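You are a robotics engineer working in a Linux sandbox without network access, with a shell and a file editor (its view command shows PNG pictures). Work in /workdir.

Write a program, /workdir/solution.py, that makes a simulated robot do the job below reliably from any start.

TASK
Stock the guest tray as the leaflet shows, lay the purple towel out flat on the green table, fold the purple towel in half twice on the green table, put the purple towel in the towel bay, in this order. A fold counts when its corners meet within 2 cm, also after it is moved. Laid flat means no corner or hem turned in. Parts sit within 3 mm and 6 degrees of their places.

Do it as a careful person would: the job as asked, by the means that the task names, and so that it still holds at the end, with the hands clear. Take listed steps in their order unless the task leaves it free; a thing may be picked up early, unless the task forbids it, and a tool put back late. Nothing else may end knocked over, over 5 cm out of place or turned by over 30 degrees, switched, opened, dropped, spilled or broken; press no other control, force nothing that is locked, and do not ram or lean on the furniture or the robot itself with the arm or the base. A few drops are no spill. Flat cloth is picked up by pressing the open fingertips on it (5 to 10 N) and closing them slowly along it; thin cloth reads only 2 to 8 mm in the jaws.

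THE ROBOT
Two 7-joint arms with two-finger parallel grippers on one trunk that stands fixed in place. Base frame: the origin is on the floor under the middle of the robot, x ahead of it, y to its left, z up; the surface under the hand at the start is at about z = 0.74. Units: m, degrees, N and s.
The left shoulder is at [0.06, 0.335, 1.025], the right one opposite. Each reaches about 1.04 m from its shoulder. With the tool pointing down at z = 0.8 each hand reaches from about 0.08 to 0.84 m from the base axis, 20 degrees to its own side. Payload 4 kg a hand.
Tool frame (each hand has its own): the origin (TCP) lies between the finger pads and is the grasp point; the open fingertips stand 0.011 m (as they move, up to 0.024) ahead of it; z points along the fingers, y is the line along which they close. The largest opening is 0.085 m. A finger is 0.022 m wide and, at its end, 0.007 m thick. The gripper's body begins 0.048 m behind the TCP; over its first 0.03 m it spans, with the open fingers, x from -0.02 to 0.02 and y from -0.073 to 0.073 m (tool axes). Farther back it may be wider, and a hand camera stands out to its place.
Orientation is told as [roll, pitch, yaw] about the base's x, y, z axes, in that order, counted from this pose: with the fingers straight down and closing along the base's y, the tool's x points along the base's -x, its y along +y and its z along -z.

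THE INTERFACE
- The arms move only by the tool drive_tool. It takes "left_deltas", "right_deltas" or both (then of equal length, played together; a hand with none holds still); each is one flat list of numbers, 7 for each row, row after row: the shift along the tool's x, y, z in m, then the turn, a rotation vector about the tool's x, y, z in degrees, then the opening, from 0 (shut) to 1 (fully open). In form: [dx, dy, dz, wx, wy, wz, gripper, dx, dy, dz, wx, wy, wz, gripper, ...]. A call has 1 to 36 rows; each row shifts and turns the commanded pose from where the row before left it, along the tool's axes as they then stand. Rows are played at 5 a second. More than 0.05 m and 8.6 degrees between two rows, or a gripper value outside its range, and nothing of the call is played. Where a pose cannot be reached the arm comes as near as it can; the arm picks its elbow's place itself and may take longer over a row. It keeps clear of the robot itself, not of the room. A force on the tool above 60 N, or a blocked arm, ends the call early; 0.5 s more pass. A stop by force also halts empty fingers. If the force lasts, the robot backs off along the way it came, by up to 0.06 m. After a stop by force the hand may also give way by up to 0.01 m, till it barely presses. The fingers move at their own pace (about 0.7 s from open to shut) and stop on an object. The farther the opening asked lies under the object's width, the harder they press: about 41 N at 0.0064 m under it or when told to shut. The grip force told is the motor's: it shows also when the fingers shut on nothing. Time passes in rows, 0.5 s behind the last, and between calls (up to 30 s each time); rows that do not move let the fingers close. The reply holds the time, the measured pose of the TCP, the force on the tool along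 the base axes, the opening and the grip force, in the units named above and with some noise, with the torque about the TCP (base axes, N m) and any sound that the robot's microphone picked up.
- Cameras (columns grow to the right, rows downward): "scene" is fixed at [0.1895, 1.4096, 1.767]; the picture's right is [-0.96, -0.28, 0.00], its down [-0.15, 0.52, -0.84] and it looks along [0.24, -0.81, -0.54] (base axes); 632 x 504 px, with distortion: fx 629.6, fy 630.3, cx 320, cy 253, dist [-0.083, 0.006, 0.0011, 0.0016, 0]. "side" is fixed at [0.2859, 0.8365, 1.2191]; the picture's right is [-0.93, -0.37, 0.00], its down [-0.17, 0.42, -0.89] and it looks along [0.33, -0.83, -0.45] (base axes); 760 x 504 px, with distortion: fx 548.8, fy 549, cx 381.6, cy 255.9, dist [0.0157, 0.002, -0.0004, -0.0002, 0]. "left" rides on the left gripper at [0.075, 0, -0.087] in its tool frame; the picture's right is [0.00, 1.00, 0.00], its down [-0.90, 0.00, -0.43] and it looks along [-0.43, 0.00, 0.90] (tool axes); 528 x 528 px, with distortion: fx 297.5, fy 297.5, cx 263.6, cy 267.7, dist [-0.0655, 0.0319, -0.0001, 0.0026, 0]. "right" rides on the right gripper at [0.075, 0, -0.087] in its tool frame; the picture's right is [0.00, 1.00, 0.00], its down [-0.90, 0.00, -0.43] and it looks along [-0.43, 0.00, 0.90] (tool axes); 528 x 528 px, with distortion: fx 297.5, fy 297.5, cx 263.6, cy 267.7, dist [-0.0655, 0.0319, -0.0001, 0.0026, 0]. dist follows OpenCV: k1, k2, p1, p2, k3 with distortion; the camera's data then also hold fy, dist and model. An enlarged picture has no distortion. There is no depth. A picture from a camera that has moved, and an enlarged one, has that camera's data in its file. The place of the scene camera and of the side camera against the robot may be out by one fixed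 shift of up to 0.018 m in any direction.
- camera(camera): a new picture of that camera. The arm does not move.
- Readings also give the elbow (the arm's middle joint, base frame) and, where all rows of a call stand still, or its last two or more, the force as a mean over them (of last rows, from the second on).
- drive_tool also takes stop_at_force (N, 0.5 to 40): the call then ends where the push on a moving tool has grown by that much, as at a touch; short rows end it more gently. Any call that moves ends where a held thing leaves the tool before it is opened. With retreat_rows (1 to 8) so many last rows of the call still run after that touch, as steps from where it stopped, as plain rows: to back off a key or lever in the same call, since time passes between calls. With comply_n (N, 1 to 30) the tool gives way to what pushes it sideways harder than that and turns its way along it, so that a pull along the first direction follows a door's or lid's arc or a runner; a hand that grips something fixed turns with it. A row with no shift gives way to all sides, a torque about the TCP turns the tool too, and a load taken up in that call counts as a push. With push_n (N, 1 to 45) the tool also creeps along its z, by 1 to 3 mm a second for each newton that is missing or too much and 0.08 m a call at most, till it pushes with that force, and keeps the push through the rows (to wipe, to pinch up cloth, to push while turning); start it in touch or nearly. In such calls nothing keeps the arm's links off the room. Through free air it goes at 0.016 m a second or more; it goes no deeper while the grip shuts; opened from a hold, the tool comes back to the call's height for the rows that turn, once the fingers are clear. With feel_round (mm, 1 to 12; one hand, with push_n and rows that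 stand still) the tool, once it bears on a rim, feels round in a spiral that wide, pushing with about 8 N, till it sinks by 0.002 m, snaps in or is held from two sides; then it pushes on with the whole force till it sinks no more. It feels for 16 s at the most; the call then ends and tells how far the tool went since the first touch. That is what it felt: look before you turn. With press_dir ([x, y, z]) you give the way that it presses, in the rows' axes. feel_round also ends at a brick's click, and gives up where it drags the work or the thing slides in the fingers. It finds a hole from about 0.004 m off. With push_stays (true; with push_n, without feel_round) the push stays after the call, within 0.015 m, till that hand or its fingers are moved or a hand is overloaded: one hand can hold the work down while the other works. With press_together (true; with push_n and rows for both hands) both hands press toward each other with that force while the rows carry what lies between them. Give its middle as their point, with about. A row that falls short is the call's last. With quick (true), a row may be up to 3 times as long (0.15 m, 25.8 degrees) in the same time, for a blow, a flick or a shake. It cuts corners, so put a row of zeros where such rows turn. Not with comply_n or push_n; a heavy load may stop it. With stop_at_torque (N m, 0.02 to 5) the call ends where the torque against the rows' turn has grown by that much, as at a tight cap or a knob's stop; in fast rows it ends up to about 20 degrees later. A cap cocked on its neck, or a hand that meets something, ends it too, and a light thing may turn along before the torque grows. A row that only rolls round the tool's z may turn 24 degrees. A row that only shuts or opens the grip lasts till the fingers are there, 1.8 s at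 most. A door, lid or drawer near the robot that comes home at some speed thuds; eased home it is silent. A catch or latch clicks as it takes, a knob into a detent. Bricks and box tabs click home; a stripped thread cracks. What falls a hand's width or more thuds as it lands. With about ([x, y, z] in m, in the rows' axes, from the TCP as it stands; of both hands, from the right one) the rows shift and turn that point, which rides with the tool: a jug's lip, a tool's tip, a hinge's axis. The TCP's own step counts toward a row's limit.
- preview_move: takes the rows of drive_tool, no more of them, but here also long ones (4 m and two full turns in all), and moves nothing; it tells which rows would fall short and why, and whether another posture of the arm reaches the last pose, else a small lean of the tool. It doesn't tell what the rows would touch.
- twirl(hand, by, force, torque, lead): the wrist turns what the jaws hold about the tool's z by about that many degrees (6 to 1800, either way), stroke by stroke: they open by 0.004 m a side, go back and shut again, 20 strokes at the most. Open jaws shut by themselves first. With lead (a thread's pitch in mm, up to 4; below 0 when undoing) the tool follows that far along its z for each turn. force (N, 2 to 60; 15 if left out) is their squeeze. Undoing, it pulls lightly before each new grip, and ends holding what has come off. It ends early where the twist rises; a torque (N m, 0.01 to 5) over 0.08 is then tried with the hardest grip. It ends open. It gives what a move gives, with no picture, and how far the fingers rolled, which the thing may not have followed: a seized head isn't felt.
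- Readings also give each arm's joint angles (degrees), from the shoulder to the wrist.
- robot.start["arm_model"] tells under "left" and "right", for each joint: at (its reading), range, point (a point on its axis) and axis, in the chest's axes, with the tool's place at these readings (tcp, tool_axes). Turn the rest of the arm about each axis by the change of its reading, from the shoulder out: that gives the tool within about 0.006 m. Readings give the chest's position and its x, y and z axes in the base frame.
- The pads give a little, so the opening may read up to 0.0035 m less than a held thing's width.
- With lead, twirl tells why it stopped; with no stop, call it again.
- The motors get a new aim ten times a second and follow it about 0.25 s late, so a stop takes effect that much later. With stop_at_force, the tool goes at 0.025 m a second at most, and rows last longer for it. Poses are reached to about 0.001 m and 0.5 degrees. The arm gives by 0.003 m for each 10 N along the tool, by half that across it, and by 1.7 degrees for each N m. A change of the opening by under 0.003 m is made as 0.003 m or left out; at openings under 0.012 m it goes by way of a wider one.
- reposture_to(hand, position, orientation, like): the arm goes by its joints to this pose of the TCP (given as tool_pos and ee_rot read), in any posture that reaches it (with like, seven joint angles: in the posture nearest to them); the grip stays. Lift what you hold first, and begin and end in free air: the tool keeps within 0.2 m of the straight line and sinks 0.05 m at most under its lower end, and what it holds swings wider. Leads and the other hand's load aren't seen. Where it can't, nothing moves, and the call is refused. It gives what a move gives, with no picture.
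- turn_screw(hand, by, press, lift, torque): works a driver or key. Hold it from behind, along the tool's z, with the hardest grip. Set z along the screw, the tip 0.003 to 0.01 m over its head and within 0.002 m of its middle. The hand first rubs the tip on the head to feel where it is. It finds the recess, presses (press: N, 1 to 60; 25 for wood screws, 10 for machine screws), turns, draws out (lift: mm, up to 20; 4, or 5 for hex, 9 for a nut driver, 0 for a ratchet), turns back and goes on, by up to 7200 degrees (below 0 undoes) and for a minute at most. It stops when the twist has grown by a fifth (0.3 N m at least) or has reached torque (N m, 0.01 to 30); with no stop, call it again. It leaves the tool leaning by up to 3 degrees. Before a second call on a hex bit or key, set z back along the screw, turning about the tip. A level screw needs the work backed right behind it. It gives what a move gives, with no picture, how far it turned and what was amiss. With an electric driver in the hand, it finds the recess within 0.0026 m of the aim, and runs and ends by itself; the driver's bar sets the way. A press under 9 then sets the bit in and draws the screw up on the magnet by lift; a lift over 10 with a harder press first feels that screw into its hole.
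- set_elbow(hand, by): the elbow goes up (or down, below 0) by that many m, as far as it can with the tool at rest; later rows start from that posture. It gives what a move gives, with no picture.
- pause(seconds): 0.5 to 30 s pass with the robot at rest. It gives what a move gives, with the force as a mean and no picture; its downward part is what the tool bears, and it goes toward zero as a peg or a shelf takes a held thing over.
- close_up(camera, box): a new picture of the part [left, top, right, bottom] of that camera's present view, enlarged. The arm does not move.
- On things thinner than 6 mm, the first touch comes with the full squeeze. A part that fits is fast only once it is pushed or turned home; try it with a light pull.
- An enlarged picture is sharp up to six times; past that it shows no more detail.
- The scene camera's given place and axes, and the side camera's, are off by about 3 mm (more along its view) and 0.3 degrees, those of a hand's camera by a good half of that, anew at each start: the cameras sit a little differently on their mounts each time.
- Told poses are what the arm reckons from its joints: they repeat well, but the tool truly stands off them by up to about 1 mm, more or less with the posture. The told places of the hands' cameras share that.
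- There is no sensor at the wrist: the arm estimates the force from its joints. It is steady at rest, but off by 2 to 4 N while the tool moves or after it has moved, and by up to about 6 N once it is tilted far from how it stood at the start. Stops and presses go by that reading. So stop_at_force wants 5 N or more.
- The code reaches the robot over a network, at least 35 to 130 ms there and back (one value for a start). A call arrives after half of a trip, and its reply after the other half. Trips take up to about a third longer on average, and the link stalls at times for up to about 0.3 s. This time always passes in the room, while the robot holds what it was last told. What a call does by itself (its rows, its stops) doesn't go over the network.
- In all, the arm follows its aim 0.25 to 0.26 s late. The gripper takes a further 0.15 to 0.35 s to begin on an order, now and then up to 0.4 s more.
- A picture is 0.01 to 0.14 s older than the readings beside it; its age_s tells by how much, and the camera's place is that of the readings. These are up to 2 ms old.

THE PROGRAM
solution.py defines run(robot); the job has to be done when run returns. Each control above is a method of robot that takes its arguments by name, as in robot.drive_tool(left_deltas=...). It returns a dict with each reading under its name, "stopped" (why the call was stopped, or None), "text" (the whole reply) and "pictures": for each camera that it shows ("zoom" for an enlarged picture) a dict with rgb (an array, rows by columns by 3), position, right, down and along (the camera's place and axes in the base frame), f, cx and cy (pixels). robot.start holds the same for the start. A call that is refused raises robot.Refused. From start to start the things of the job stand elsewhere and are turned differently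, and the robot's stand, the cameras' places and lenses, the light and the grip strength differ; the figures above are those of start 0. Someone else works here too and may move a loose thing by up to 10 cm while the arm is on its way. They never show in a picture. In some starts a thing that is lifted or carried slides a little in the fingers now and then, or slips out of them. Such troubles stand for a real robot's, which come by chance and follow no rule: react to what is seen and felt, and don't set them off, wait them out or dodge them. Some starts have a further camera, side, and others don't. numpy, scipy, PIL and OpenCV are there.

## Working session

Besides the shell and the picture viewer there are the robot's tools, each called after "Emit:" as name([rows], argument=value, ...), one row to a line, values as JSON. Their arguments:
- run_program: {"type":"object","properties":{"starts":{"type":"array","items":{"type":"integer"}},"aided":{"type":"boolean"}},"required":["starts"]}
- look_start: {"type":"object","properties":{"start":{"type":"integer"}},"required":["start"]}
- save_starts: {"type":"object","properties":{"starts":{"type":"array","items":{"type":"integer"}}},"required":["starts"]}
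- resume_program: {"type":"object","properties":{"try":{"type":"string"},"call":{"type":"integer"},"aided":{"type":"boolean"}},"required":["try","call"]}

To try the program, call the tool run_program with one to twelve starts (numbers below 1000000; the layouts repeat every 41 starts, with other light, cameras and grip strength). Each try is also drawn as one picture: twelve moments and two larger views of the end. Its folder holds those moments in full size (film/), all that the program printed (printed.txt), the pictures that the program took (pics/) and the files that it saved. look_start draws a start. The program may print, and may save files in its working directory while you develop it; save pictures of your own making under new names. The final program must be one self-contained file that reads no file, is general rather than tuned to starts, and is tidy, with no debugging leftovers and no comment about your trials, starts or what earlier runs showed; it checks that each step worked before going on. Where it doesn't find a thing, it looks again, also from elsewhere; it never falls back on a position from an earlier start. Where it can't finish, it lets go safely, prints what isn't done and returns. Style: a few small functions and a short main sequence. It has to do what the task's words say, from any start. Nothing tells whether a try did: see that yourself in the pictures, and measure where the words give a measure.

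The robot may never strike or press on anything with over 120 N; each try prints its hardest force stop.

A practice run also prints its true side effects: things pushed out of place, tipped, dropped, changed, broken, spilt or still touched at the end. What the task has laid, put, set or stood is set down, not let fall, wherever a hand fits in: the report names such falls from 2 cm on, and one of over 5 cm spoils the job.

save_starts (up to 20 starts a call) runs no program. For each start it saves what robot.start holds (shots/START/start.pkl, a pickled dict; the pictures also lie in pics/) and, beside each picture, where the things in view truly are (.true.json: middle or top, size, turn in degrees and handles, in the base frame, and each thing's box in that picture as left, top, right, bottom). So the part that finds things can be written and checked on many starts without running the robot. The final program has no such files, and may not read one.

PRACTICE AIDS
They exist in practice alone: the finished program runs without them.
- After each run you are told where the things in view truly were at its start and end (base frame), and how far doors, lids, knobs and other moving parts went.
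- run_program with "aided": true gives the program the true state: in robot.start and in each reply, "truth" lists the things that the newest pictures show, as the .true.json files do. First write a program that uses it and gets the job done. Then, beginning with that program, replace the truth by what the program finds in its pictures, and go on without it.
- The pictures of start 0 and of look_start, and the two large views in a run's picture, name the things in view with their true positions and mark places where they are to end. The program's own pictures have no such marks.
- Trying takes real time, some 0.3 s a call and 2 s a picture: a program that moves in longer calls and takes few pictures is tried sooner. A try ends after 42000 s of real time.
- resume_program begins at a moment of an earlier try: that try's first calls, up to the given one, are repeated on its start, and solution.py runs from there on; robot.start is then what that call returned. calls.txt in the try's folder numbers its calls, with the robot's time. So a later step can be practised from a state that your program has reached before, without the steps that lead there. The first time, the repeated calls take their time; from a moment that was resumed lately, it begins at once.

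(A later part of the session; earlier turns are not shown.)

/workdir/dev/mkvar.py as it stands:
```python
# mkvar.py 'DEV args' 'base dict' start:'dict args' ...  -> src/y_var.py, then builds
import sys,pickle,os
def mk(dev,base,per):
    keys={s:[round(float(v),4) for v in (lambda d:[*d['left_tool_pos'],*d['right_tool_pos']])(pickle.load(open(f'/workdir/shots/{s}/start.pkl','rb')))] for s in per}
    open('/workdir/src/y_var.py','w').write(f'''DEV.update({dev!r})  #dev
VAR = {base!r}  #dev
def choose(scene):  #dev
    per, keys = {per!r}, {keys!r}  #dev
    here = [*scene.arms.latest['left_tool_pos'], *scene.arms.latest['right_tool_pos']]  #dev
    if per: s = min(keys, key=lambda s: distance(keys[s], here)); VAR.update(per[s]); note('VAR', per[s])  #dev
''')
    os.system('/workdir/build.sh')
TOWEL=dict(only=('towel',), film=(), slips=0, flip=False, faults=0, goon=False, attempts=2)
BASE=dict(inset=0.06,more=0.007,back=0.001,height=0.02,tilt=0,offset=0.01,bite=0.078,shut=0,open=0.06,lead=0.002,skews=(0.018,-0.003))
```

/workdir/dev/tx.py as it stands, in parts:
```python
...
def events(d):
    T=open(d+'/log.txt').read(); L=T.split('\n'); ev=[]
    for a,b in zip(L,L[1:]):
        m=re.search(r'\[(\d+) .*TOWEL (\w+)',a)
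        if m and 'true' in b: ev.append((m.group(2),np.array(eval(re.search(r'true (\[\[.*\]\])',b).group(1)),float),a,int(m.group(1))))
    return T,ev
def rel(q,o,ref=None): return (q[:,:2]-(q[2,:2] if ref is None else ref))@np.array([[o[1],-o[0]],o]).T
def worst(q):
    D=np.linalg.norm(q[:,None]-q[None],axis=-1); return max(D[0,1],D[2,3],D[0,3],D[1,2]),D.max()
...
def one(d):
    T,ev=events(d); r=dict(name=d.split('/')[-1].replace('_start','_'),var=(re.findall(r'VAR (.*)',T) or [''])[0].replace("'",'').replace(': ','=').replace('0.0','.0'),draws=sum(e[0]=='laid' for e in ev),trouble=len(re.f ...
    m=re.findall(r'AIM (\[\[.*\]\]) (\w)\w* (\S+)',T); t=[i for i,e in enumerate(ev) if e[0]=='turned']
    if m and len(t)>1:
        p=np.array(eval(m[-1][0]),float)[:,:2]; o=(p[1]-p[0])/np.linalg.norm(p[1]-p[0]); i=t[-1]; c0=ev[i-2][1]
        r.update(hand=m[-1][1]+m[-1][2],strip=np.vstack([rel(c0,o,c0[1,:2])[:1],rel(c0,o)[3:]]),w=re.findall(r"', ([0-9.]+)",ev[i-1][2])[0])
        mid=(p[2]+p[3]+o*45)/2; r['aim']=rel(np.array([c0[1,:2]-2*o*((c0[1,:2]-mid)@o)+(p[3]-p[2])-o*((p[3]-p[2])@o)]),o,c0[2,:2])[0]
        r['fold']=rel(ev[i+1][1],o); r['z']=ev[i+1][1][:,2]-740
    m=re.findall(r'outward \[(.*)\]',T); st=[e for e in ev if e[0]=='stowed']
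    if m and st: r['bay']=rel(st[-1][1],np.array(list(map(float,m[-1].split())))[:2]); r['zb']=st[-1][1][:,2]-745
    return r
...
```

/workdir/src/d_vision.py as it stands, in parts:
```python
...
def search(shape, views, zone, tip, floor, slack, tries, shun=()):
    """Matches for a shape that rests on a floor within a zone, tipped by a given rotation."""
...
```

```bash
cd /workdir/dev && cat > st2.py <<'EOF'
from tx import *
print('name       fold A B D (open) | lat A B D | n bite w  win | pinched: moved in A B C D, z A B C D | lifted z-zB A C D | change A B D (open), lat')
rows=[]
for run in sys.argv[1:]:
  for d in sorted(glob.glob(f'/workdir/runs/{run}_start*')):
    r=one(d)
    if 'bay' not in r or 'fold' not in r: continue
    T,ev=events(d); t=[i for i,e in enumerate(ev) if e[0]=='turned'][-1]; ev=ev[t+1:]
    pins=[i for i,e in enumerate(ev) if e[0]=='pinched']; i=pins[-1]; q0=ev[i-1][1]; qp=ev[i][1]
    m=np.array(eval(re.search(r'look (\[\[.*?\]\])',ev[i-1][2]).group(1)),float); o=m[2]+m[3]-m[0]-m[1]; o/=np.linalg.norm(o)
    w=float(re.findall(r"'right', ([0-9.]+)",ev[i][2])[0])*1000; L=[e for e in ev if e[0]=='lifted'][-1][1]; I=[e for e in ev if e[0]=='in'][-1]
    win=float(re.search(r'in \(([0-9.]+)',I[2]).group(1))*1000; f=rel(q0,o); ch=r['bay']-f
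    J=lambda v:' '.join('%3d'%round(x) for x in v); k=[0,1,3]
    rows.append((ch[k,1].mean(),' '.join([r['name'].ljust(8),J(f[k,1]),'|',J(f[k,0]),'|',str(len(pins)),'%4.1f %4.1f |'%(w,win),J(-(qp-q0)[:,:2]@o),'z',J(qp[:,2]-740),'|',J((L[:,2]-L[1,2])[[0,2,3]]),'|',J(ch[k,1]),'lat',J(ch[k,0]),'[%d %d]'%worst(r['bay'])])))
for _,l in sorted(rows): print(l)
EOF
python3 st2.py 070 076 077; sed -n 1,36p ../runs/077_start597/log.txt | grep "look\|true\|spot" | cut -c1-150
```

```text
name       fold A B D (open) | lat A B D | n bite w  win | pinched: moved in A B C D, z A B C D | lifted z-zB A C D | change A B D (open), lat
070_499   12  11   0 |   5  -3   4 | 1 12.8 11.6 |  42  39  33  38 z  28  43  16  28 | -14 -31 -17 |  -7 -12   7 lat   2   6  -2 [7 8]
076_536    9   9   0 |   8  -3   4 | 1 13.2 12.0 |  42  40  37  38 z  30  40  14  26 | -11 -30 -16 |  -5  -8   4 lat   0   3  -2 [9 9]
070_505   -5   5  -3 |   7  -2   5 | 1 12.0 10.8 |  37  59  28  27 z  48  76  25  32 | -25 -50 -43 |  -9  -9   9 lat   1   4  -4 [19 19]
077_577    9   7  -4 |   4  -5  -1 | 1 13.7 12.4 |  42  35  38  36 z  26  37  14  27 | -12 -26 -14 |  -7  -9   9 lat   1   6  -3 [8 8]
076_553    9  -2   1 |   0  12  -4 | 2 12.3 11.2 |  47  45  37  43 z  29  62  14  24 | -34 -51 -40 |  -8  -4   7 lat   1   1  -3 [14 25]
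077_598   12   8  -2 |   2   1  -1 | 1 13.5 12.3 |  36  33  30  29 z  21  42  12  24 | -20 -34 -21 |  -5  -7   7 lat   3   7  -1 [8 10]
070_502   12   7   2 |   6   1   4 | 1 12.5 11.3 |  39  50  29  31 z  32  70  12  26 | -35 -58 -43 |  -2  -9   6 lat  -2   2  -1 [12 12]
070_495   10   2  -4 |   2  -4   3 | 1 12.7 11.6 |  36  56  31  29 z  24  67  10  27 | -38 -54 -38 |   0  -9   5 lat  -2   1  -4 [17 17]
077_580   12   9  -1 |   5  -3   5 | 1 13.1 11.5 |  44  39  41  37 z  28  37  11  25 | -10 -29 -15 |  -4  -8   9 lat  -5  -2  -4 [8 8]
076_556    5  -3  -3 |  -2   6  -5 | 1 13.2 12.0 |  39  56  31  33 z  29  69  12  22 | -36 -56 -43 |  -4  -3   5 lat   3  -2  -1 [7 12]
076_557    8  -2  -3 |   4   6   6 | 1 12.3 11.7 |  34  52  28  26 z  28  67  11  24 | -34 -56 -38 |  -6  -5   8 lat   3   0  -3 [9 12]
070_528    9   9   1 |   6  -2   6 | 1 12.7 11.6 |  44  38  37  39 z  35  42  17  29 |  -7 -28 -13 |  -2  -4   6 lat  -1   1  -2 [8 9]
076_565    6   3  -1 |   5   0   2 | 1 12.9 11.2 |  38  44  35  36 z  30  66  10  25 | -37 -57 -43 |  -1  -5   7 lat  -3   2  -3 [7 8]
070_525    5   0  -5 |   5   2   4 | 1 13.2 12.0 |  38  41  39  34 z  29  63  14  27 | -36 -53 -40 |  -6  -4  11 lat   0   2  -5 [9 11]
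077_574    5   0   3 |   7  -1   2 | 1 11.9 10.8 |  36  48  35  37 z  37  63  11  25 | -27 -55 -36 |  -2  -2   8 lat   1   4   0 [11 13]
076_563    8  14   8 |   3  -1  -6 | 2 13.7 11.2 |  37  41  24  36 z  20  27   4   9 |  -7 -26 -21 |   1  -3   6 lat -10 -10  -9 [20 20]
070_516    6   5   0 |   4   0  -4 | 1 12.7 12.0 |  37  46  34  36 z  30  66  13  23 | -35 -54 -43 |   0  -4   8 lat  -3   2  -2 [10 10]
077_584    9   5  -4 |   3  -3   3 | 1 12.7 11.5 |  39  52  35  32 z  31  69  14  30 | -37 -58 -42 |  -3  -4  11 lat  -4  -5  -3 [8 9]
076_543   -1   9   1 |  -1  -9  -3 | 1 12.9 12.0 |  38  34  24  30 z  44  42  15  23 |   0 -31 -22 |  -4  -1   9 lat   1   4  -4 [16 16]
070_520    8   2   5 |   2   1   3 | 1 12.9 11.5 |  33  42  36  30 z  31  61   8  19 | -30 -59 -41 |  -1   3   5 lat   2  -1  -1 [10 10]
070_512    5  -1  -4 |   3  -1   0 | 1 12.4 11.2 |  38  48  37  33 z  32  70  13  27 | -37 -58 -43 |  -3  -2  12 lat   1  -2  -4 [10 11]
076_573   -2   7   0 |  -1  -4 -13 | 1 12.8 12.0 |  33  37  26  35 z  39  46  18  25 |  -8 -29 -20 |   0  -1   9 lat   1   3  -2 [18 18]
077_592    7   5  -2 |   9  -4   1 | 1 13.0 11.9 |  42  40  40  39 z  28  43  14  25 | -16 -33 -21 |  -1  -3  12 lat   1   4  -3 [12 12]
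070_527    3   4  -3 |   1  -2   0 | 1 13.2 11.6 |  40  59  33  36 z  30  64  13  23 | -35 -52 -42 |   3  -3   8 lat   0   5   0 [5 6]
076_533    4   5   1 |   5   3  -2 | 1 12.7 11.2 |  33  61  33  33 z  35  68  10  26 | -30 -58 -39 |   2  -2   8 lat  -4  -1  -2 [9 9]
077_594   -7  -5  -1 |   7  -1   4 | 1 12.3 11.2 |  46  58  47  37 z  54  68   9  17 | -15 -56 -45 |   2  -4  11 lat   1  -1  -1 [16 19]
070_522  -11  -3  -1 |   7   0   2 | 1 12.4 10.9 |  46  58  37  32 z  47  66   8  19 | -18 -55 -44 |   1  -2  10 lat  -1  -2  -2 [19 19]
070_507    4  -2  -4 |  11   2   7 | 1 13.3 11.7 |  43  55  45  40 z  29  66   7  24 | -32 -55 -38 |   3  -1   7 lat  -6  -2   0 [10 10]
076_539    6  -2  -4 |   2  -2   3 | 1 12.7 11.6 |  36  50  35  30 z  33  67  12  29 | -32 -55 -39 |   0   1   8 lat  -3  -3  -1 [8 8]
076_551    6   3  -3 |   4  -3   4 | 1 12.4 11.2 |  42  56  41  38 z  33  69  13  30 | -36 -57 -40 |   0  -1  11 lat  -5  -4  -5 [8 8]
076_568  -12  -8  -4 |  10  -8   1 | 1 12.0 11.3 |  34  46  35  27 z  49  62  10  17 | -15 -51 -42 |   3  -3  12 lat   1   4  -1 [21 21]
077_606    9   1  -4 |   5  -1   3 | 1 12.9 11.3 |  43  58  44  36 z  28  69  12  29 | -35 -54 -38 |   0   2  12 lat  -2  -3  -3 [8 9]
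077_609   17  10   2 |   8   1   9 | 2 13.7 12.2 |  49  45  36  40 z  22  46  11  27 | -22 -35 -21 |   5   1   9 lat  -3   2  -4 [11 23]
077_604    3   1  -1 |   6   1   3 | 1 12.8 11.2 |  39  55  35  36 z  31  64  11  25 | -32 -52 -39 |   4   3   9 lat  -4  -3  -4 [8 8]
077_614   -5   0  -1 |   5   0  -4 | 1 12.9 11.2 |  35  53  31  37 z  41  62  19  27 | -22 -47 -35 |   8   2   9 lat  -3  -1  -4 [11 11]
077_597    4  13  10 |   3 -11 -10 | 1 12.0  9.5 |  42  37  13  31 z  50  45   3  16 |  -3 -48 -28 |   8  13  12 lat  -2  -7  -4 [31 31]
[17 29 61] TOWEL look [[721, 176], [484, 255], [447, -31], [636, -115]] [249 288 206 302] 0.0597
[17 29 61]    true [[721, 178, 743], [483, 259, 744], [447, -30, 743], [636, -108, 758]] 0.63 0.783
[17 29 62] flat spot 0.0294 [560.  72. 740.] yaw -5.0 tilt 0.0
[20 36 88]    true [[721, 178, 743], [503, 247, 747], [490, -36, 744], [636, -109, 758]] 0.57 0.78
[21 39 108]    true [[721, 178, 743], [429, 228, 748], [438, -70, 753], [635, -108, 759]] 0.74 0.782
[22 43 120]    true [[721, 178, 743], [417, 237, 743], [409, -69, 743], [635, -108, 759]] 0.81 0.782
[25 45 123] TOWEL look [[722, 175], [419, 234], [409, -71], [637, -114]] [309 305 232 301] 0.0784
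[25 45 123]    true [[721, 178, 743], [417, 237, 743], [409, -69, 743], [635, -108, 759]] 0.81 0.782
[25 45 124] flat spot 0.0294 [560.  72. 740.] yaw -5.0 tilt 0.0
[28 54 156]    true [[721, 178, 743], [462, 235, 744], [452, -68, 742], [636, -108, 759]] 0.73 0.781
[30 64 226]    true [[736, 219, 743], [464, 239, 757], [439, -71, 751], [708, -94, 744]] 0.9 0.776
[31 68 242]    true [[736, 219, 743], [448, 238, 743], [391, -68, 743], [708, -94, 744]] 1.0 0.765
[34 70 246] TOWEL look [[736, 216], [452, 242], [391, -68], [710, -95]] [284 315 320 312] 0.0962
[34 70 246]    true [[736, 219, 743], [448, 238, 743], [391, -68, 743], [708, -94, 744]] 1.0 0.765
[34 70 246] flat spot 0.0294 [560.  72. 740.] yaw -5.0 tilt 0.0
[37 78 279]    true [[696, 222, 746], [451, 239, 743], [392, -69, 743], [668, -90, 748]] 0.92 0.764
[39 89 354]    true [[680, 221, 752], [456, 222, 743], [378, -84, 743], [653, -94, 755]] 0.9 0.77
```

```bash
cd /workdir/dev && python3 st2.py 063 064 067 | cut -c1-150; for s in 076_start553 076_start563 077_start609; do echo $s; grep -A1 "TOWEL pinched\|TOWEL let go\|TOWEL look" ../runs/$s/log.txt | grep -v "^--" | tail -14 | head -12 | sed -e "s/array.*//" | cut -c1-120; done
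```

```text
name       fold A B D (open) | lat A B D | n bite w  win | pinched: moved in A B C D, z A B C D | lifted z-zB A C D | change A B D (open), lat
063_10    14  11   2 |   5  -2   0 | 1 13.7 12.3 |  42  35  32  36 z  28  40  14  25 | -14 -30 -17 | -15 -17   0 lat   4   7   0 [9 9]
064_40     6  12  -2 |   0   0  -4 | 1 12.9 11.6 |  31  35  23  22 z  30  39  13  22 | -10 -26 -16 | -12 -12   2 lat   6   7   0 [12 12]
063_35    18  16   4 |   1  -7  -1 | 1 13.5 11.5 |  44  37  29  37 z  19  34  13  24 | -17 -26 -14 |  -6  -6  -7 lat  -2   1   0 [14 14]
067_425   12   5  -2 |   4  -2   4 | 1 13.2 11.5 |  41  56  35  34 z  30  71  12  30 | -38 -59 -43 | -16 -11   8 lat   2   3  -6 [13 13]
064_10     8  -2  -6 |   6   5   6 | 1 12.7 11.6 |  41  43  31  24 z  36  64   6  24 | -27 -56 -37 |  -9 -12   2 lat  -1   1  -5 [14 14]
063_3      8  -3  -6 |   5   4   8 | 1 12.7 12.0 |  35  50  31  21 z  30  64   9  23 | -29 -52 -36 |  -5 -11   1 lat  -2   1  -1 [17 17]
064_24     8  -4  -6 |   6   2   5 | 1 12.8 11.6 |  38  44  30  22 z  30  61   4  21 | -28 -54 -35 |  -5 -12   1 lat  -3   2  -3 [19 19]
063_15     8   3  -5 |  -1   3   0 | 1 12.7 11.5 |  37  37  36  29 z  26  61  13  28 | -33 -49 -34 |  -7 -10   6 lat   3   4   0 [10 11]
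063_40    19  20   1 |  -1  -5  -5 | 1 13.2 11.2 |  38  32  24  27 z  15  27   8  19 | -14 -24 -12 |  -6 -11   9 lat   0   5  -3 [12 12]
067_441   10   7   3 |   7   2   2 | 1 12.9 11.5 |  40  33  31  35 z  34  46  13  28 | -10 -33 -17 |  -6  -7   5 lat   1   2  -3 [10 10]
067_438   11   5   1 |   7  10   6 | 1 12.3 11.5 |  43  44  36  36 z  32  68  17  28 | -34 -51 -40 |  -6  -6   7 lat   0   2  -2 [12 12]
064_26    11   7  -3 |   1  -1  -2 | 1 12.7 11.2 |  32  34  25  25 z  20  62  10  23 | -44 -57 -44 |  -4  -6   7 lat   1  -1  -4 [8 8]
067_413   10  -3  -3 |   4   0   4 | 1 12.9 11.5 |  39  57  35  30 z  27  67   9  24 | -34 -54 -39 |   1  -6   9 lat  -1   0  -2 [20 20]
067_399   11  -1  -5 |  -1  -5   0 | 1 13.5 11.9 |  32  49  25  22 z  25  63   8  23 | -33 -53 -37 |  -1  -3   9 lat  -2   2  -4 [13 13]
063_11    13   0  -4 |  -5   2   1 | 1 12.6 11.1 |  36  50  31  24 z  30  67  12  28 | -35 -55 -40 |  -2   2   9 lat   3   1  -1 [9 10]
063_6      6  -2  -2 |   8   2   6 | 1 12.5 11.0 |  43  52  42  39 z  33  68  14  28 | -33 -53 -39 |   0   3   9 lat  -1  -2  -2 [8 9]
064_38     6  -1  -1 |  -3  -3   3 | 1 13.2 11.6 |  33  47  23  24 z  34  65  17  30 | -30 -47 -35 |   8   8  10 lat  -2  -4  -2 [9 14]
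067_445   16  10   2 |   6   6   4 | 2 13.9 13.3 |  48  43  41  40 z  14  40   9  16 | -25 -35 -25 |   9   6  13 lat  -6   0  -4 [16 25]
067_430   13   7  -2 |   1   5   4 | 2 13.7 12.0 |  46  43  35  37 z  15  44  10  23 | -27 -34 -22 |  11  13  15 lat  -5  -4  -5 [20 24]
064_35    21  17   3 |   2  -5  -3 | 1 10.7  9.5 |  50  42  35  38 z  21  41  16  21 | -22 -32 -25 |  15  16  23 lat  -1   3  -1 [32 35]
064_15    10   7  -5 |  -1   0  -3 | 1 10.1  8.9 |  39  40  31  30 z  18  61  12  19 | -43 -53 -45 | 194 190 199 lat -35 -31 -35 [199 206]
076_start553
[53 125 449] TOWEL let go 
[53 125 449]    true [[345, -232, 754], [337, -221, 755], [346, -225, 743], [352, -224, 749]] 0.28 0.78
[61 132 461] TOWEL look [[518, -87], [346, -70], [339, -218], [503, -234]] [173 148 165 148] 0.025
[61 132 461]    true [[345, -232, 754], [337, -221, 755], [346, -225, 743], [352, -224, 749]] 0.28 0.78
[66 144 507] TOWEL pinched [('right', 0.0097, 'G48.2', [-2.6, -1.5, 6.1], 
[66 144 507]    true [[353, -189, 768], [342, -172, 798], [357, -179, 760], [358, -185, 763]] 0.23 0.801
[67 147 524] TOWEL let go 
[67 147 524]    true [[344, -221, 753], [333, -208, 750], [345, -212, 743], [349, -214, 748]] 0.28 0.782
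[70 151 530] TOWEL look [[522, -88], [351, -59], [333, -207], [492, -234]] [173 149 161 148] 0.0244
[70 151 530]    true [[344, -221, 753], [333, -208, 750], [345, -212, 743], [349, -214, 748]] 0.28 0.782
[75 163 577] TOWEL pinched [('right', 0.0123, 'G46.0', [-0.6, -2.0, 6.6], 
[75 163 577]    true [[357, -175, 769], [340, -164, 802], [357, -176, 754], [362, -173, 764]] 0.22 0.806
076_start563
[53 112 435] TOWEL let go 
[53 112 435]    true [[391, -209, 753], [398, -218, 761], [391, -208, 743], [397, -208, 749]] 0.26 0.783
[61 119 446] TOWEL look [[557, -70], [390, -57], [395, -216], [547, -218]] [167 159 151 147] 0.0236
[61 119 446]    true [[391, -209, 753], [398, -218, 761], [391, -208, 743], [397, -208, 749]] 0.26 0.783
[66 131 492] TOWEL pinched [('right', 0.0115, 'G41.3', [-1.9, -4.1, 7.3], 
[66 131 492]    true [[393, -171, 765], [401, -176, 772], [400, -172, 754], [408, -176, 760]] 0.22 0.798
[67 134 508] TOWEL let go 
[67 134 508]    true [[386, -203, 750], [390, -209, 757], [390, -195, 743], [395, -203, 746]] 0.27 0.781
[70 137 513] TOWEL look [[560, -72], [396, -50], [390, -209], [541, -222]] [165 159 151 150] 0.0236
[70 137 513]    true [[386, -203, 750], [390, -209, 757], [390, -195, 743], [395, -203, 746]] 0.27 0.781
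[75 149 563] TOWEL pinched [('right', 0.0137, 'G43.6', [-1.3, -2.5, 5.6], 
[75 149 563]    true [[397, -167, 760], [399, -169, 767], [407, -172, 744], [412, -168, 749]] 0.22 0.797
077_start609
[53 109 410] TOWEL let go 
[53 109 410]    true [[391, -257, 748], [401, -252, 763], [397, -243, 743], [393, -243, 748]] 0.27 0.78
[61 120 426] TOWEL look [[553, -101], [396, -93], [393, -258], [551, -251]] [157 164 158 149] 0.0239
[61 120 426]    true [[391, -257, 748], [401, -252, 763], [397, -243, 743], [393, -243, 748]] 0.27 0.78
[66 132 475] TOWEL pinched [('right', 0.0101, 'G40.8', [0.2, -3.6, 5.0], 
[66 132 475]    true [[401, -225, 761], [406, -207, 802], [409, -212, 755], [400, -217, 764]] 0.22 0.802
[67 136 493] TOWEL let go 
[67 136 493]    true [[390, -258, 747], [398, -251, 762], [399, -241, 743], [390, -243, 748]] 0.27 0.778
[70 139 498] TOWEL look [[554, -104], [398, -94], [391, -258], [548, -254]] [156 163 156 150] 0.0238
[70 139 498]    true [[390, -258, 747], [398, -251, 762], [399, -241, 743], [390, -243, 748]] 0.27 0.778
[75 152 541] TOWEL pinched [('right', 0.0137, 'G44.3', [-0.1, -2.8, 7.4], 
[75 152 541]    true [[396, -209, 762], [400, -206, 786], [401, -205, 751], [397, -203, 767]] 0.21 0.804
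```

```bash
cd /workdir/dev && cat > st3.py <<'EOF'
from tx import *
print('name     n w win | fold ABD | at in: open A B C D (rel. final C), z A B C D | bay ABD | len: spine to C')
rows=[]
for run in sys.argv[1:]:
  for d in sorted(glob.glob(f'/workdir/runs/{run}_start*')):
    r=one(d)
    if 'bay' not in r or 'fold' not in r: continue
    T,ev=events(d); t=[i for i,e in enumerate(ev) if e[0]=='turned'][-1]; ev=ev[t+1:]
    pins=[i for i,e in enumerate(ev) if e[0]=='pinched']; i=pins[-1]
    o=np.array(list(map(float,re.findall(r'outward \[(.*)\]',T)[-1].split())))[:2]; bay=np.array(list(map(float,re.findall(r'bay \[(.*?)\] yaw',T)[-1].split())))[:2]
    w=float(re.findall(r"'right', ([0-9.]+)",ev[i][2])[0])*1000; I=[e for e in ev if e[0]=='in'][-1]; E=[e for e in ev if e[0]=='stowed'][-1][1]
    win=float(re.search(r'in \(([0-9.]+)',I[2]).group(1))*1000; k=[0,1,3]; ch=r['bay']-r['fold']
    J=lambda v:' '.join('%3d'%round(x) for x in v)
    rows.append((ch[k,1].mean(),' '.join([r['name'].ljust(8),str(len(pins)),'%4.1f %4.1f |'%(w,win),J(r['fold'][k,1]),'|',J((I[1][:,:2]-bay)@o),'z',J(I[1][:,2]-745),'|',J((E[:,:2]-bay)@o),'z',J(E[:,2]-745),'[%d %d]'%worst(r['bay'])])))
for _,l in sorted(rows): print(l)
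EOF
python3 st3.py 067 070 076 077
```

```text
name     n w win | fold ABD | at in: open A B C D (rel. final C), z A B C D | bay ABD | len: spine to C
067_425  1 13.2 11.5 |  12   5  -2 |  19 -28  38  29 z  51  60  30  42 |  63  61  67  73 z  14  25   3   9 [13 13]
070_499  1 12.8 11.6 |  12  11   0 |   8  12  31  12 z  46  57  33  40 |  78  73  74  80 z  13  20   3   8 [7 8]
076_536  1 13.2 12.0 |   9   9   0 |  19  16  36  20 z  46  57  31  41 |  87  83  82  86 z  14  20   3   8 [9 9]
070_505  1 12.0 10.8 |  -4   5  -3 |  -4 -30  36  32 z  58  68  36  45 |  58  68  72  77 z  13  22   3   9 [19 19]
067_441  1 12.9 11.5 |  10   7   3 |  17  15  36  24 z  54  64  30  48 |  75  71  71  79 z  12  21   3   8 [10 10]
077_577  1 13.7 12.4 |   9   7  -4 |  21  16  36  19 z  46  57  32  41 |  76  72  74  79 z  11  19   3   7 [8 8]
067_438  1 12.3 11.5 |  11   5   1 |  18 -22  34  24 z  49  67  32  43 |  83  76  77  85 z  13  20   3   8 [12 12]
077_598  1 13.5 12.3 |  12   8  -2 |  28  16  40  29 z  51  68  26  44 |  80  74  73  78 z  12  18   3   8 [8 10]
070_495  1 12.7 11.6 |  10   2  -4 |  25 -23  38  25 z  48  60  28  42 |  73  55  62  63 z  12  21   3   9 [17 17]
070_502  1 12.5 11.3 |  12   7   2 |  22 -21  40  30 z  49  62  26  42 |  82  69  72  80 z  13  22   3   7 [12 12]
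076_557  1 12.3 11.7 |   8  -2  -3 |  26 -29  44  28 z  59  59  36  54 |  76  66  73  78 z  13  25   3   8 [9 12]
077_580  1 13.1 11.5 |  12   9  -1 |  18  20  36  23 z  48  54  29  42 |  86  79  78  86 z  13  20   3   8 [8 8]
076_556  1 13.2 12.0 |   5  -3  -3 |  24 -16  45  30 z  51  64  35  45 |  73  67  72  74 z  14  21   3   9 [7 12]
076_553  2 12.3 11.2 |   7  -4  -1 |  22 -18  40  25 z  48  68  33  43 |  81  74  80  88 z  14  10   3   9 [14 25]
070_528  1 12.7 11.6 |   9   9   1 |  11  15  35  17 z  52  56  34  46 |  83  81  76  83 z  13  20   3   7 [8 9]
076_565  1 12.9 11.2 |   6   3  -1 |  16 -28  39  21 z  53  66  36  47 |  80  72  74  80 z  14  24   3   8 [7 8]
070_525  1 13.2 12.0 |   5   0  -5 |  17 -27  34  21 z  48  68  27  42 |  73  70  74  80 z  13  23   3   9 [9 11]
067_413  1 12.9 11.5 |  10  -3  -3 |  22 -22  36  22 z  47  58  24  41 |  73  53  62  68 z  13  21   3   8 [20 20]
070_516  1 12.7 12.0 |   6   5   0 |  22 -22  44  27 z  47  66  33  42 |  80  75  74  81 z  11  21   3   7 [10 10]
077_574  1 11.9 10.8 |   5   0   3 |  11 -23  36  23 z  52  64  34  46 |  60  54  56  67 z  14  20   3   9 [11 13]
076_543  1 12.9 12.0 |  -1   9   1 |   3  15  40  22 z  54  62  31  43 |  57  71  62  73 z  14  18   3   9 [16 16]
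077_584  1 12.7 11.5 |   9   5  -4 |  19 -29  38  25 z  49  61  28  43 |  75  69  68  75 z  14  24   3   8 [8 9]
067_399  1 13.5 11.9 |  11  -1  -5 |  27 -18  45  38 z  54  53  21  38 |  67  54  58  62 z  13  24   3   8 [13 13]
070_512  1 12.4 11.2 |   5  -1  -4 |  23 -27  36  27 z  54  67  29  50 |  78  73  76  84 z  13  23   3   8 [10 11]
070_520  1 12.9 11.5 |   8   2   5 |  21 -24  38  29 z  58  62  23  51 |  76  74  69  79 z  14  20   3   8 [10 10]
076_573  1 12.8 12.0 |  -2   7   0 |  18  14  44  29 z  57  64  34  44 |  72  80  75  83 z   9  19   3   9 [18 18]
077_592  1 13.0 11.9 |   7   5  -2 |  17   9  34  20 z  47  65  31  43 |  77  73  71  81 z  11  21   3   8 [12 12]
070_527  1 13.2 11.6 |   3   4  -3 |  14 -35  38  24 z  55  59  38  47 |  81  76  75  81 z  14  23   3   8 [5 6]
076_533  1 12.7 11.2 |   4   5   1 |  19 -33  38  25 z  54  56  33  45 |  65  63  60  69 z  12  20   3   7 [9 9]
077_594  1 12.3 11.2 |  -7  -5  -1 |  -3 -27  32  31 z  57  61  28  42 |  72  68  77  87 z  14  23   3   8 [16 19]
070_522  1 12.4 10.9 | -11  -3  -1 |  -7 -23  38  37 z  54  65  31  46 |  59  64  69  78 z  13  22   3   9 [19 19]
076_539  1 12.7 11.6 |   6  -2  -4 |  19 -25  39  27 z  51  62  26  47 |  71  64  65  69 z  14  24   3   8 [8 8]
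070_507  1 13.3 11.7 |   3  -2  -4 |  15 -28  42  24 z  49  63  29  43 |  77  67  70  73 z  13  20   3   8 [10 10]
076_551  1 12.4 11.2 |   6   3  -3 |  15 -30  34  18 z  49  63  29  42 |  74  70  68  75 z  13  24   3   7 [8 8]
076_568  1 12.0 11.3 | -12  -8  -4 |  11 -11  43  38 z  64  66  36  50 |  67  65  76  85 z  13  24   3   8 [21 21]
077_606  1 12.9 11.3 |   9   1  -4 |  13 -30  31  18 z  48  60  28  42 |  76  70  67  75 z  13  23   3   7 [8 9]
077_604  1 12.8 11.2 |   3   1  -1 |  18 -25  41  25 z  53  65  38  48 |  88  84  80  89 z  13  24   3   7 [8 8]
077_614  1 12.9 11.2 |  -5   0  -1 |  16 -25  44  25 z  55  65  41  48 |  80  79  76  84 z  13  21   3   8 [11 11]
077_609  2 13.7 12.2 |  14   9   0 |  22   5  31  16 z  42  58  23  39 |  74  62  52  63 z   6  20   3   6 [11 23]
076_563  2 13.7 11.2 |   1  10   0 |  16  13  46  31 z  45  52  37  37 |  69  70  60  74 z  12  18   3   8 [20 20]
067_445  2 13.9 13.3 |  17  10   1 |  25   7  25  17 z  47  64  24  43 |  64  55  39  54 z   3  18   3   4 [16 25]
077_597  1 12.0  9.5 |   4  13  10 |   3  16  55  41 z  51  65   3  42 |  67  80  54  76 z   8  15   3   3 [31 31]
067_430  2 13.7 12.0 |  14   8  -3 |  28  -6  37  19 z  44  65  23  46 |  71  67  47  60 z   3  15   3   6 [20 24]
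```

```bash
cd /workdir/dev && cat > g2.py <<'EOF'
from tx import *
print('name     h  w   inset DC | pinch: in A B, z A B | edge-A edge-B | turned (rel tips) A B z A B | final rel. tips A B | rel C: A B | tips-C')
rows=[]
for run in sys.argv[1:]:
  for d in sorted(glob.glob(f'/workdir/runs/{run}_start*')):
    r=one(d)
    if 'fold' not in r: continue
    T,ev=events(d); i=[i for i,e in enumerate(ev) if e[0]=='turned'][-1]
    m=re.findall(r'AIM (\[\[.*\]\]) (\w)\w* (\S+)',T); p=np.array(eval(m[-1][0]),float)[:,:2]; o=(p[1]-p[0])/np.linalg.norm(p[1]-p[0])
    q0,qp,qt,q1=[ev[i+k][1] for k in (-2,-1,0,1)]; J=lambda v:' '.join('%3d'%round(x) for x in v)
    v=dict(w=float(r['w'])*1000,inset=r['strip'][0,1],DC=r['strip'][1,1],eA=(q0[0,:2]-p[2])@o,eB=(q0[1,:2]-p[2])@o,tA=(qt[0,:2]-p[3])@o,tB=(qt[1,:2]-p[3])@o,fA=(q1[0,:2]-p[3])@o,fB=(q1[1,:2]-p[3])@o,A=r['fold'][0,1],B=r['fold'][1,1],tips=(q1[2,:2]-p[3])@o,draws=r['draws'],left=r['hand'][0]=='l')
    rows.append((v,' '.join([r['name'].ljust(8),r['hand'][0],'%4.1f'%v['w'],J([v['inset'],v['DC']]),'|',J((qp-q0)[:2,:2]@o),'z',J(qp[:2,2]-740),'|',J([v['eA'],v['eB']]),'|',J([v['tA'],v['tB']]),'z',J(qt[:2,2]-740),'|',J([v['fA'],v['fB']]),'|',J([v['A'],v['B']]),'|',J([v['tips']])])))
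for v,l in sorted(rows,key=lambda r:r[0]['fB']): print(l)
K=list(rows[0][0]); M=np.array([[float(r[0][k]) for k in K] for r in rows]); C=np.corrcoef(M.T)
print(' '*5,' '.join('%5s'%k for k in K))
for name,v in (('mean',M.mean(0)),('sd',M.std(0)),*((k,C[K.index(k)]) for k in ('fA','fB','A','B'))): print(name.ljust(5),' '.join('%5.2f'%x for x in v))
EOF
python3 g2.py 067 069 070 076 077
```

```text
name     h  w   inset DC | pinch: in A B, z A B | edge-A edge-B | turned (rel tips) A B z A B | final rel. tips A B | rel C: A B | tips-C
076_568  r  7.7  18  -4 |   8  13 z  11   3 |  17  -1 |  17 -26 z  41  28 |  30  34 | -12  -8 |  42
067_399  r  8.4   7  -5 |  13   5 z  37   3 |   7   0 |  11 -34 z  62  26 |  48  36 |  11  -1 |  37
077_594  l  7.2  14  -2 |  11   8 z  23   3 |  12  -2 |  25 -33 z  40  27 |  35  37 |  -7  -5 |  42
077_604  r  7.2  16  -2 |   7   3 z  27   3 |  19   3 |  17 -34 z  50  26 |  40  38 |   3   1 |  37
069_21   l  7.0  12   3 |  17  10 z  31   3 |   6  -6 |   8 -40 z  61  26 |  43  38 |   7   2 |  36
077_614  r  7.5  17  -3 |  10   5 z  28   3 |  19   2 |  13 -30 z  47  26 |  33  38 |  -5   0 |  38
067_413  l  7.6   9  -3 |  28  10 z  39   3 |   4  -5 |  17 -34 z  64  31 |  51  38 |  10  -3 |  41
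069_2    l  6.6  13  -3 |  43   5 z  44   3 |  12  -1 |  17 -32 z  63  38 |  49  39 |  10  -1 |  39
070_522  l  7.7  18  -1 |  11  11 z  23   3 |  14  -4 |  22 -38 z  39  26 |  31  39 | -11  -3 |  42
077_574  l  7.2  10   3 |  12  10 z  34   3 |   2  -8 |   7 -40 z  65  25 |  44  39 |   5   0 |  39
069_0    l  7.6  10   3 |  26  10 z  36   3 |   3  -7 |  18 -33 z  62  28 |  50  40 |  13   2 |  38
076_553  l  6.4  18  -2 |  28   4 z  42   8 |  14  -3 |  22 -34 z  60  34 |  51  40 |   7  -4 |  44
069_14   l  7.6  16   2 |  11  11 z  25   3 |   9  -7 |  17 -41 z  50  26 |  41  40 |   9   8 |  32
076_557  l  7.7   2  -3 |  45  11 z  47   3 |  -1  -3 |  29 -26 z  62  28 |  50  40 |   8  -2 |  42
076_556  l  7.2  20  -4 |  11   9 z  26  14 |  14  -6 |  21 -27 z  56  28 |  49  41 |   5  -3 |  44
069_5    l  7.6  16   2 |  11   9 z  35   3 |   9  -7 |  14 -38 z  58  27 |  41  41 |   5   5 |  36
070_520  l  8.1  13   4 |  11  11 z  28   3 |   4  -9 |  12 -38 z  61  26 |  47  41 |   8   2 |  39
067_441  l  7.6  13   3 |  10  10 z  30   3 |   7  -6 |  14 -35 z  60  26 |  44  41 |  10   7 |  35
076_565  r  7.6  13  -2 |  11   4 z  38   3 |  10  -3 |  15 -37 z  58  28 |  45  42 |   6   3 |  39
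070_507  r  7.4  11  -4 |  12   6 z  35   3 |   7  -4 |  25 -31 z  58  29 |  47  42 |   3  -2 |  44
076_539  l  7.3  14  -4 |  11   7 z  36   3 |  10  -4 |  12 -37 z  61  28 |  50  42 |   6  -2 |  44
077_597  l  7.3  18   9 |  12  11 z  23   3 |  13  -5 |  17 -33 z  46  25 |  34  42 |   4  13 |  29
076_563  l  7.2  18   0 |   9   7 z  26   3 |  18   0 |  18 -33 z  45  26 |  34  43 |   1  10 |  33
069_38   l  7.6  10  -5 |  14   9 z  34   3 |   5  -5 |   9 -33 z  66  27 |  51  43 |   9   1 |  42
070_512  l  7.6  14  -4 |  16   7 z  39   3 |  10  -4 |  13 -37 z  63  30 |  49  43 |   5  -1 |  44
067_438  l  7.3  15   1 |  21  10 z  40   3 |   7  -8 |  15 -38 z  59  30 |  49  43 |  11   5 |  38
076_573  r  6.8  21  -2 |   9   5 z  28   3 |  21  -1 |  13 -35 z  47  28 |  34  43 |  -2   7 |  36
067_445  r  6.4  11   0 |  14   7 z  39   3 |   8  -3 |  11 -36 z  63  28 |  51  44 |  17  10 |  34
077_584  r  7.5  12  -4 |   8   5 z  37   3 |   9  -3 |  18 -33 z  62  27 |  49  44 |   9   5 |  39
070_527  r  7.6  14  -4 |   7   6 z  25   3 |  11  -3 |  13 -40 z  54  29 |  43  44 |   3   4 |  40
070_525  r  7.2  14  -5 |  19   6 z  40   3 |   9  -5 |  14 -34 z  63  30 |  49  44 |   5   0 |  44
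076_533  l  8.4  15   0 |  22  11 z  37   3 |   6 -10 |  14 -38 z  60  25 |  44  45 |   4   5 |  40
070_516  l  8.1  17  -1 |  26  15 z  37  18 |  16  -1 |  13 -29 z  57  55 |  47  46 |   6   5 |  41
070_495  l  7.2  11  -4 |   8   8 z  26   3 |   7  -4 |  -1 -39 z  63  27 |  54  46 |  10   2 |  44
070_528  r  7.2  13   1 |   5   4 z  32   3 |  10  -3 |  15 -36 z  57  29 |  46  46 |   9   9 |  37
070_502  r  7.5  16   1 |  19  11 z  34   3 |   5 -10 |  10 -37 z  63  27 |  52  47 |  12   7 |  40
077_609  r  7.6  10  -1 |   9   3 z  35   3 |  11   1 |  20 -33 z  57  27 |  52  47 |  14   9 |  38
067_430  l  7.6  14  -3 |  25   6 z  40   3 |  10  -5 |  17 -35 z  63  31 |  53  47 |  14   8 |  39
076_543  r  7.1  19   0 |   4   9 z  18   3 |  16  -3 |  11 -34 z  49  28 |  37  47 |  -1   9 |  38
067_425  r  7.3  11  -2 |  13   8 z  38   3 |   5  -6 |  20 -33 z  65  28 |  54  47 |  12   5 |  42
076_551  l  7.6  17  -3 |   9  11 z  28   3 |  10  -7 |  18 -38 z  60  25 |  50  47 |   6   3 |  44
077_606  r  7.1  13  -4 |   2   7 z  20   3 |   7  -6 |   3 -34 z  65  33 |  55  47 |   9   1 |  46
077_580  l  6.7  12  -1 |  28   8 z  42   3 |   8  -4 |  14 -40 z  65  32 |  51  48 |  12   9 |  39
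077_592  l  6.8  14  -1 |   7   9 z  32   3 |   8  -5 |  14 -34 z  64  30 |  50  49 |   7   5 |  43
070_505  l  6.8  18  -3 |   6   9 z  20   3 |  14  -4 |  18 -39 z  48  26 |  40  49 |  -4   5 |  44
077_598  l  8.4  17  -3 |  13  21 z  32  21 |  14  -3 |  15 -31 z  62  39 |  53  49 |  12   8 |  41
076_536  l  7.6  15   0 |  17  10 z  39   3 |   8  -7 |  13 -37 z  63  31 |  49  49 |   9   9 |  40
077_577  l  8.4  16  -3 |  18  35 z  39   3 |  11  -5 |  15 -26 z  65  25 |  52  50 |   9   7 |  43
070_499  r  6.4  15  -1 |  35   8 z  41   4 |   9  -6 |  19 -34 z  63  35 |  52  51 |  12  11 |  40
069_32   r  8.7  11   1 |  17  14 z  37  10 |  11   0 |  16 -32 z  65  37 |  54  53 |  21  20 |  33
          w inset    DC    eA    eB    tA    tB    fA    fB     A     B  tips draws  left
mean   7.42 14.00 -1.26  9.86 -4.14 15.16 -34.55 46.11 43.36  6.50  3.75 39.61  1.74  0.62
sd     0.52  3.45  2.86  4.52  2.82  5.13  3.67  6.70  4.17  6.45  5.22  3.67  0.66  0.49
fA     0.07 -0.51 -0.25 -0.58 -0.31 -0.17  0.01  1.00  0.50  0.85  0.16  0.34  0.02  0.04
fB     0.05  0.12 -0.02 -0.04 -0.21 -0.17 -0.07  0.50  1.00  0.45  0.72  0.12  0.00 -0.09
A      0.11 -0.51  0.13 -0.53 -0.23 -0.19 -0.08  0.85  0.45  1.00  0.51 -0.21  0.03 -0.02
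B      0.08  0.12  0.47  0.05 -0.06 -0.15 -0.16  0.16  0.72  0.51  1.00 -0.61  0.02 -0.15
```

```bash
cd /workdir; cat dev/sk.py | head -30; sed -n 48,78p runs/077_start609/calls.txt | cut -c1-110
```

```text
# resume experiment: light strokes on the stowed towel
from mkvar import *
def build(body):
    mk(dict(TOWEL),{},{})
    open('/workdir/solution.py','a').write('''
def state(robot,tag,hand):
    r=robot.camera(camera='right'); T={t['name']:t for t in r['truth']}; t=T['purple towel']
    q=np.array(t['own_corners'])*1000
    if 'o' not in DEV:
        b=T['towel bay']; bay=np.array(b.get('centre') or b.get('top')); d=q.mean(0)/1000-bay; a=heading(d)+45; yaw=b['yaw']
        a=yaw+90*round((a-yaw)/90); DEV['o']=turn(Z,a)@X; DEV['bay']=np.array([*bay[:2],0.745])
    DEV['q']=q; o=DEV['o']; n=np.cross(o,Z); rr=(q-q[2])@np.array([n,o]).T; D=np.linalg.norm(rr[:,None]-rr[None],axis=-1)
    print(tag,'ABD',' '.join('%3d,%3d'%tuple(np.round(rr[i])) for i in (0,1,3)),'C',np.int32((q[2]-DEV['bay']*1000)@np.array([n,o]).T),'z',np.int32(q[:,2]-745),'top',int(t['top_z']*1000-745),'[%d]'%D.max())
    cv2.imwrite('k_%s.jpg'%tag.replace(' ','_'),r['pictures']['right']['rgb'][...,2::-1])
def stroke(robot,hand,way,width=0,lean=0,stride=0.008,**opt):
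    o=DEV['o']; n=np.cross(o,Z); yaw=yaw_and_lean(DEV['home'])[0]
    at=lambda a,b,h: backed(tool_pose(DEV['bay']+(n*a+o*b+Z*h)/1000,yaw,np.cross(Z,o)*lean),tip_ahead(width))
    hand.go(at(*way[0][:2],60),width).play(); hand.go(at(*way[0]),stride=0.008).play(); f=hand.reading('force')
    for w in way[1:]: hand.go(at(*w),stride=stride)
    hand.play(**opt); g=hand.reading('force'); hand.go(at(*way[-1][:2],60),stride=0.012).go(DEV['home'],JAWS).play()
    state(robot,str(way).replace(' ',''),hand); print('      force',f,g)
def snap(robot,tag):
    cv2.imwrite('m%02d_%s.jpg'%(DEV.setdefault('k',0),tag),robot.camera(camera='right')['pictures']['right']['rgb'][...,2::-1]); DEV['k']+=1
def tug(robot,hand,inset=22,bite=45,outer=18,inner=18,pull=(0,15),lift=6,diag=0,gap=5,film=False):
    o=DEV['o']; n=np.cross(o,Z); yaw=yaw_and_lean(DEV['home'])[0]; B=DEV['q'][1]/1000
    d=turn(Z,-diag)@o; yaw=yaw-diag
    edge=flat(B)+Z*0.745+(-n*inset/1000 if not diag else 0)+d*gap/1000
    pin=edge-d*bite/1000+Z*inner/1000
    def at(width,shift=0*Z):
        tilt=np.arctan2((inner-outer)/1000,max(width,0.02))
48 95.8 s drive_tool
49 95.9 s camera
50 97.2 s drive_tool
51 101.0 s drive_tool
52 105.2 s drive_tool
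53 109.2 s drive_tool
54 114.8 s drive_tool
55 115.0 s camera
56 118.3 s drive_tool
57 118.4 s camera
58 118.5 s camera
59 120.0 s drive_tool
60 120.0 s camera
61 120.2 s camera
62 123.3 s drive_tool
63 126.8 s drive_tool
64 126.9 s camera
65 128.1 s drive_tool
66 132.4 s drive_tool
67 135.8 s drive_tool
68 139.3 s drive_tool
69 139.4 s camera
70 139.5 s camera
71 142.8 s drive_tool
72 146.4 s drive_tool
73 146.5 s camera
74 147.7 s drive_tool
75 151.6 s drive_tool
76 154.8 s drive_tool
77 159.0 s drive_tool
78 162.8 s drive_tool
```

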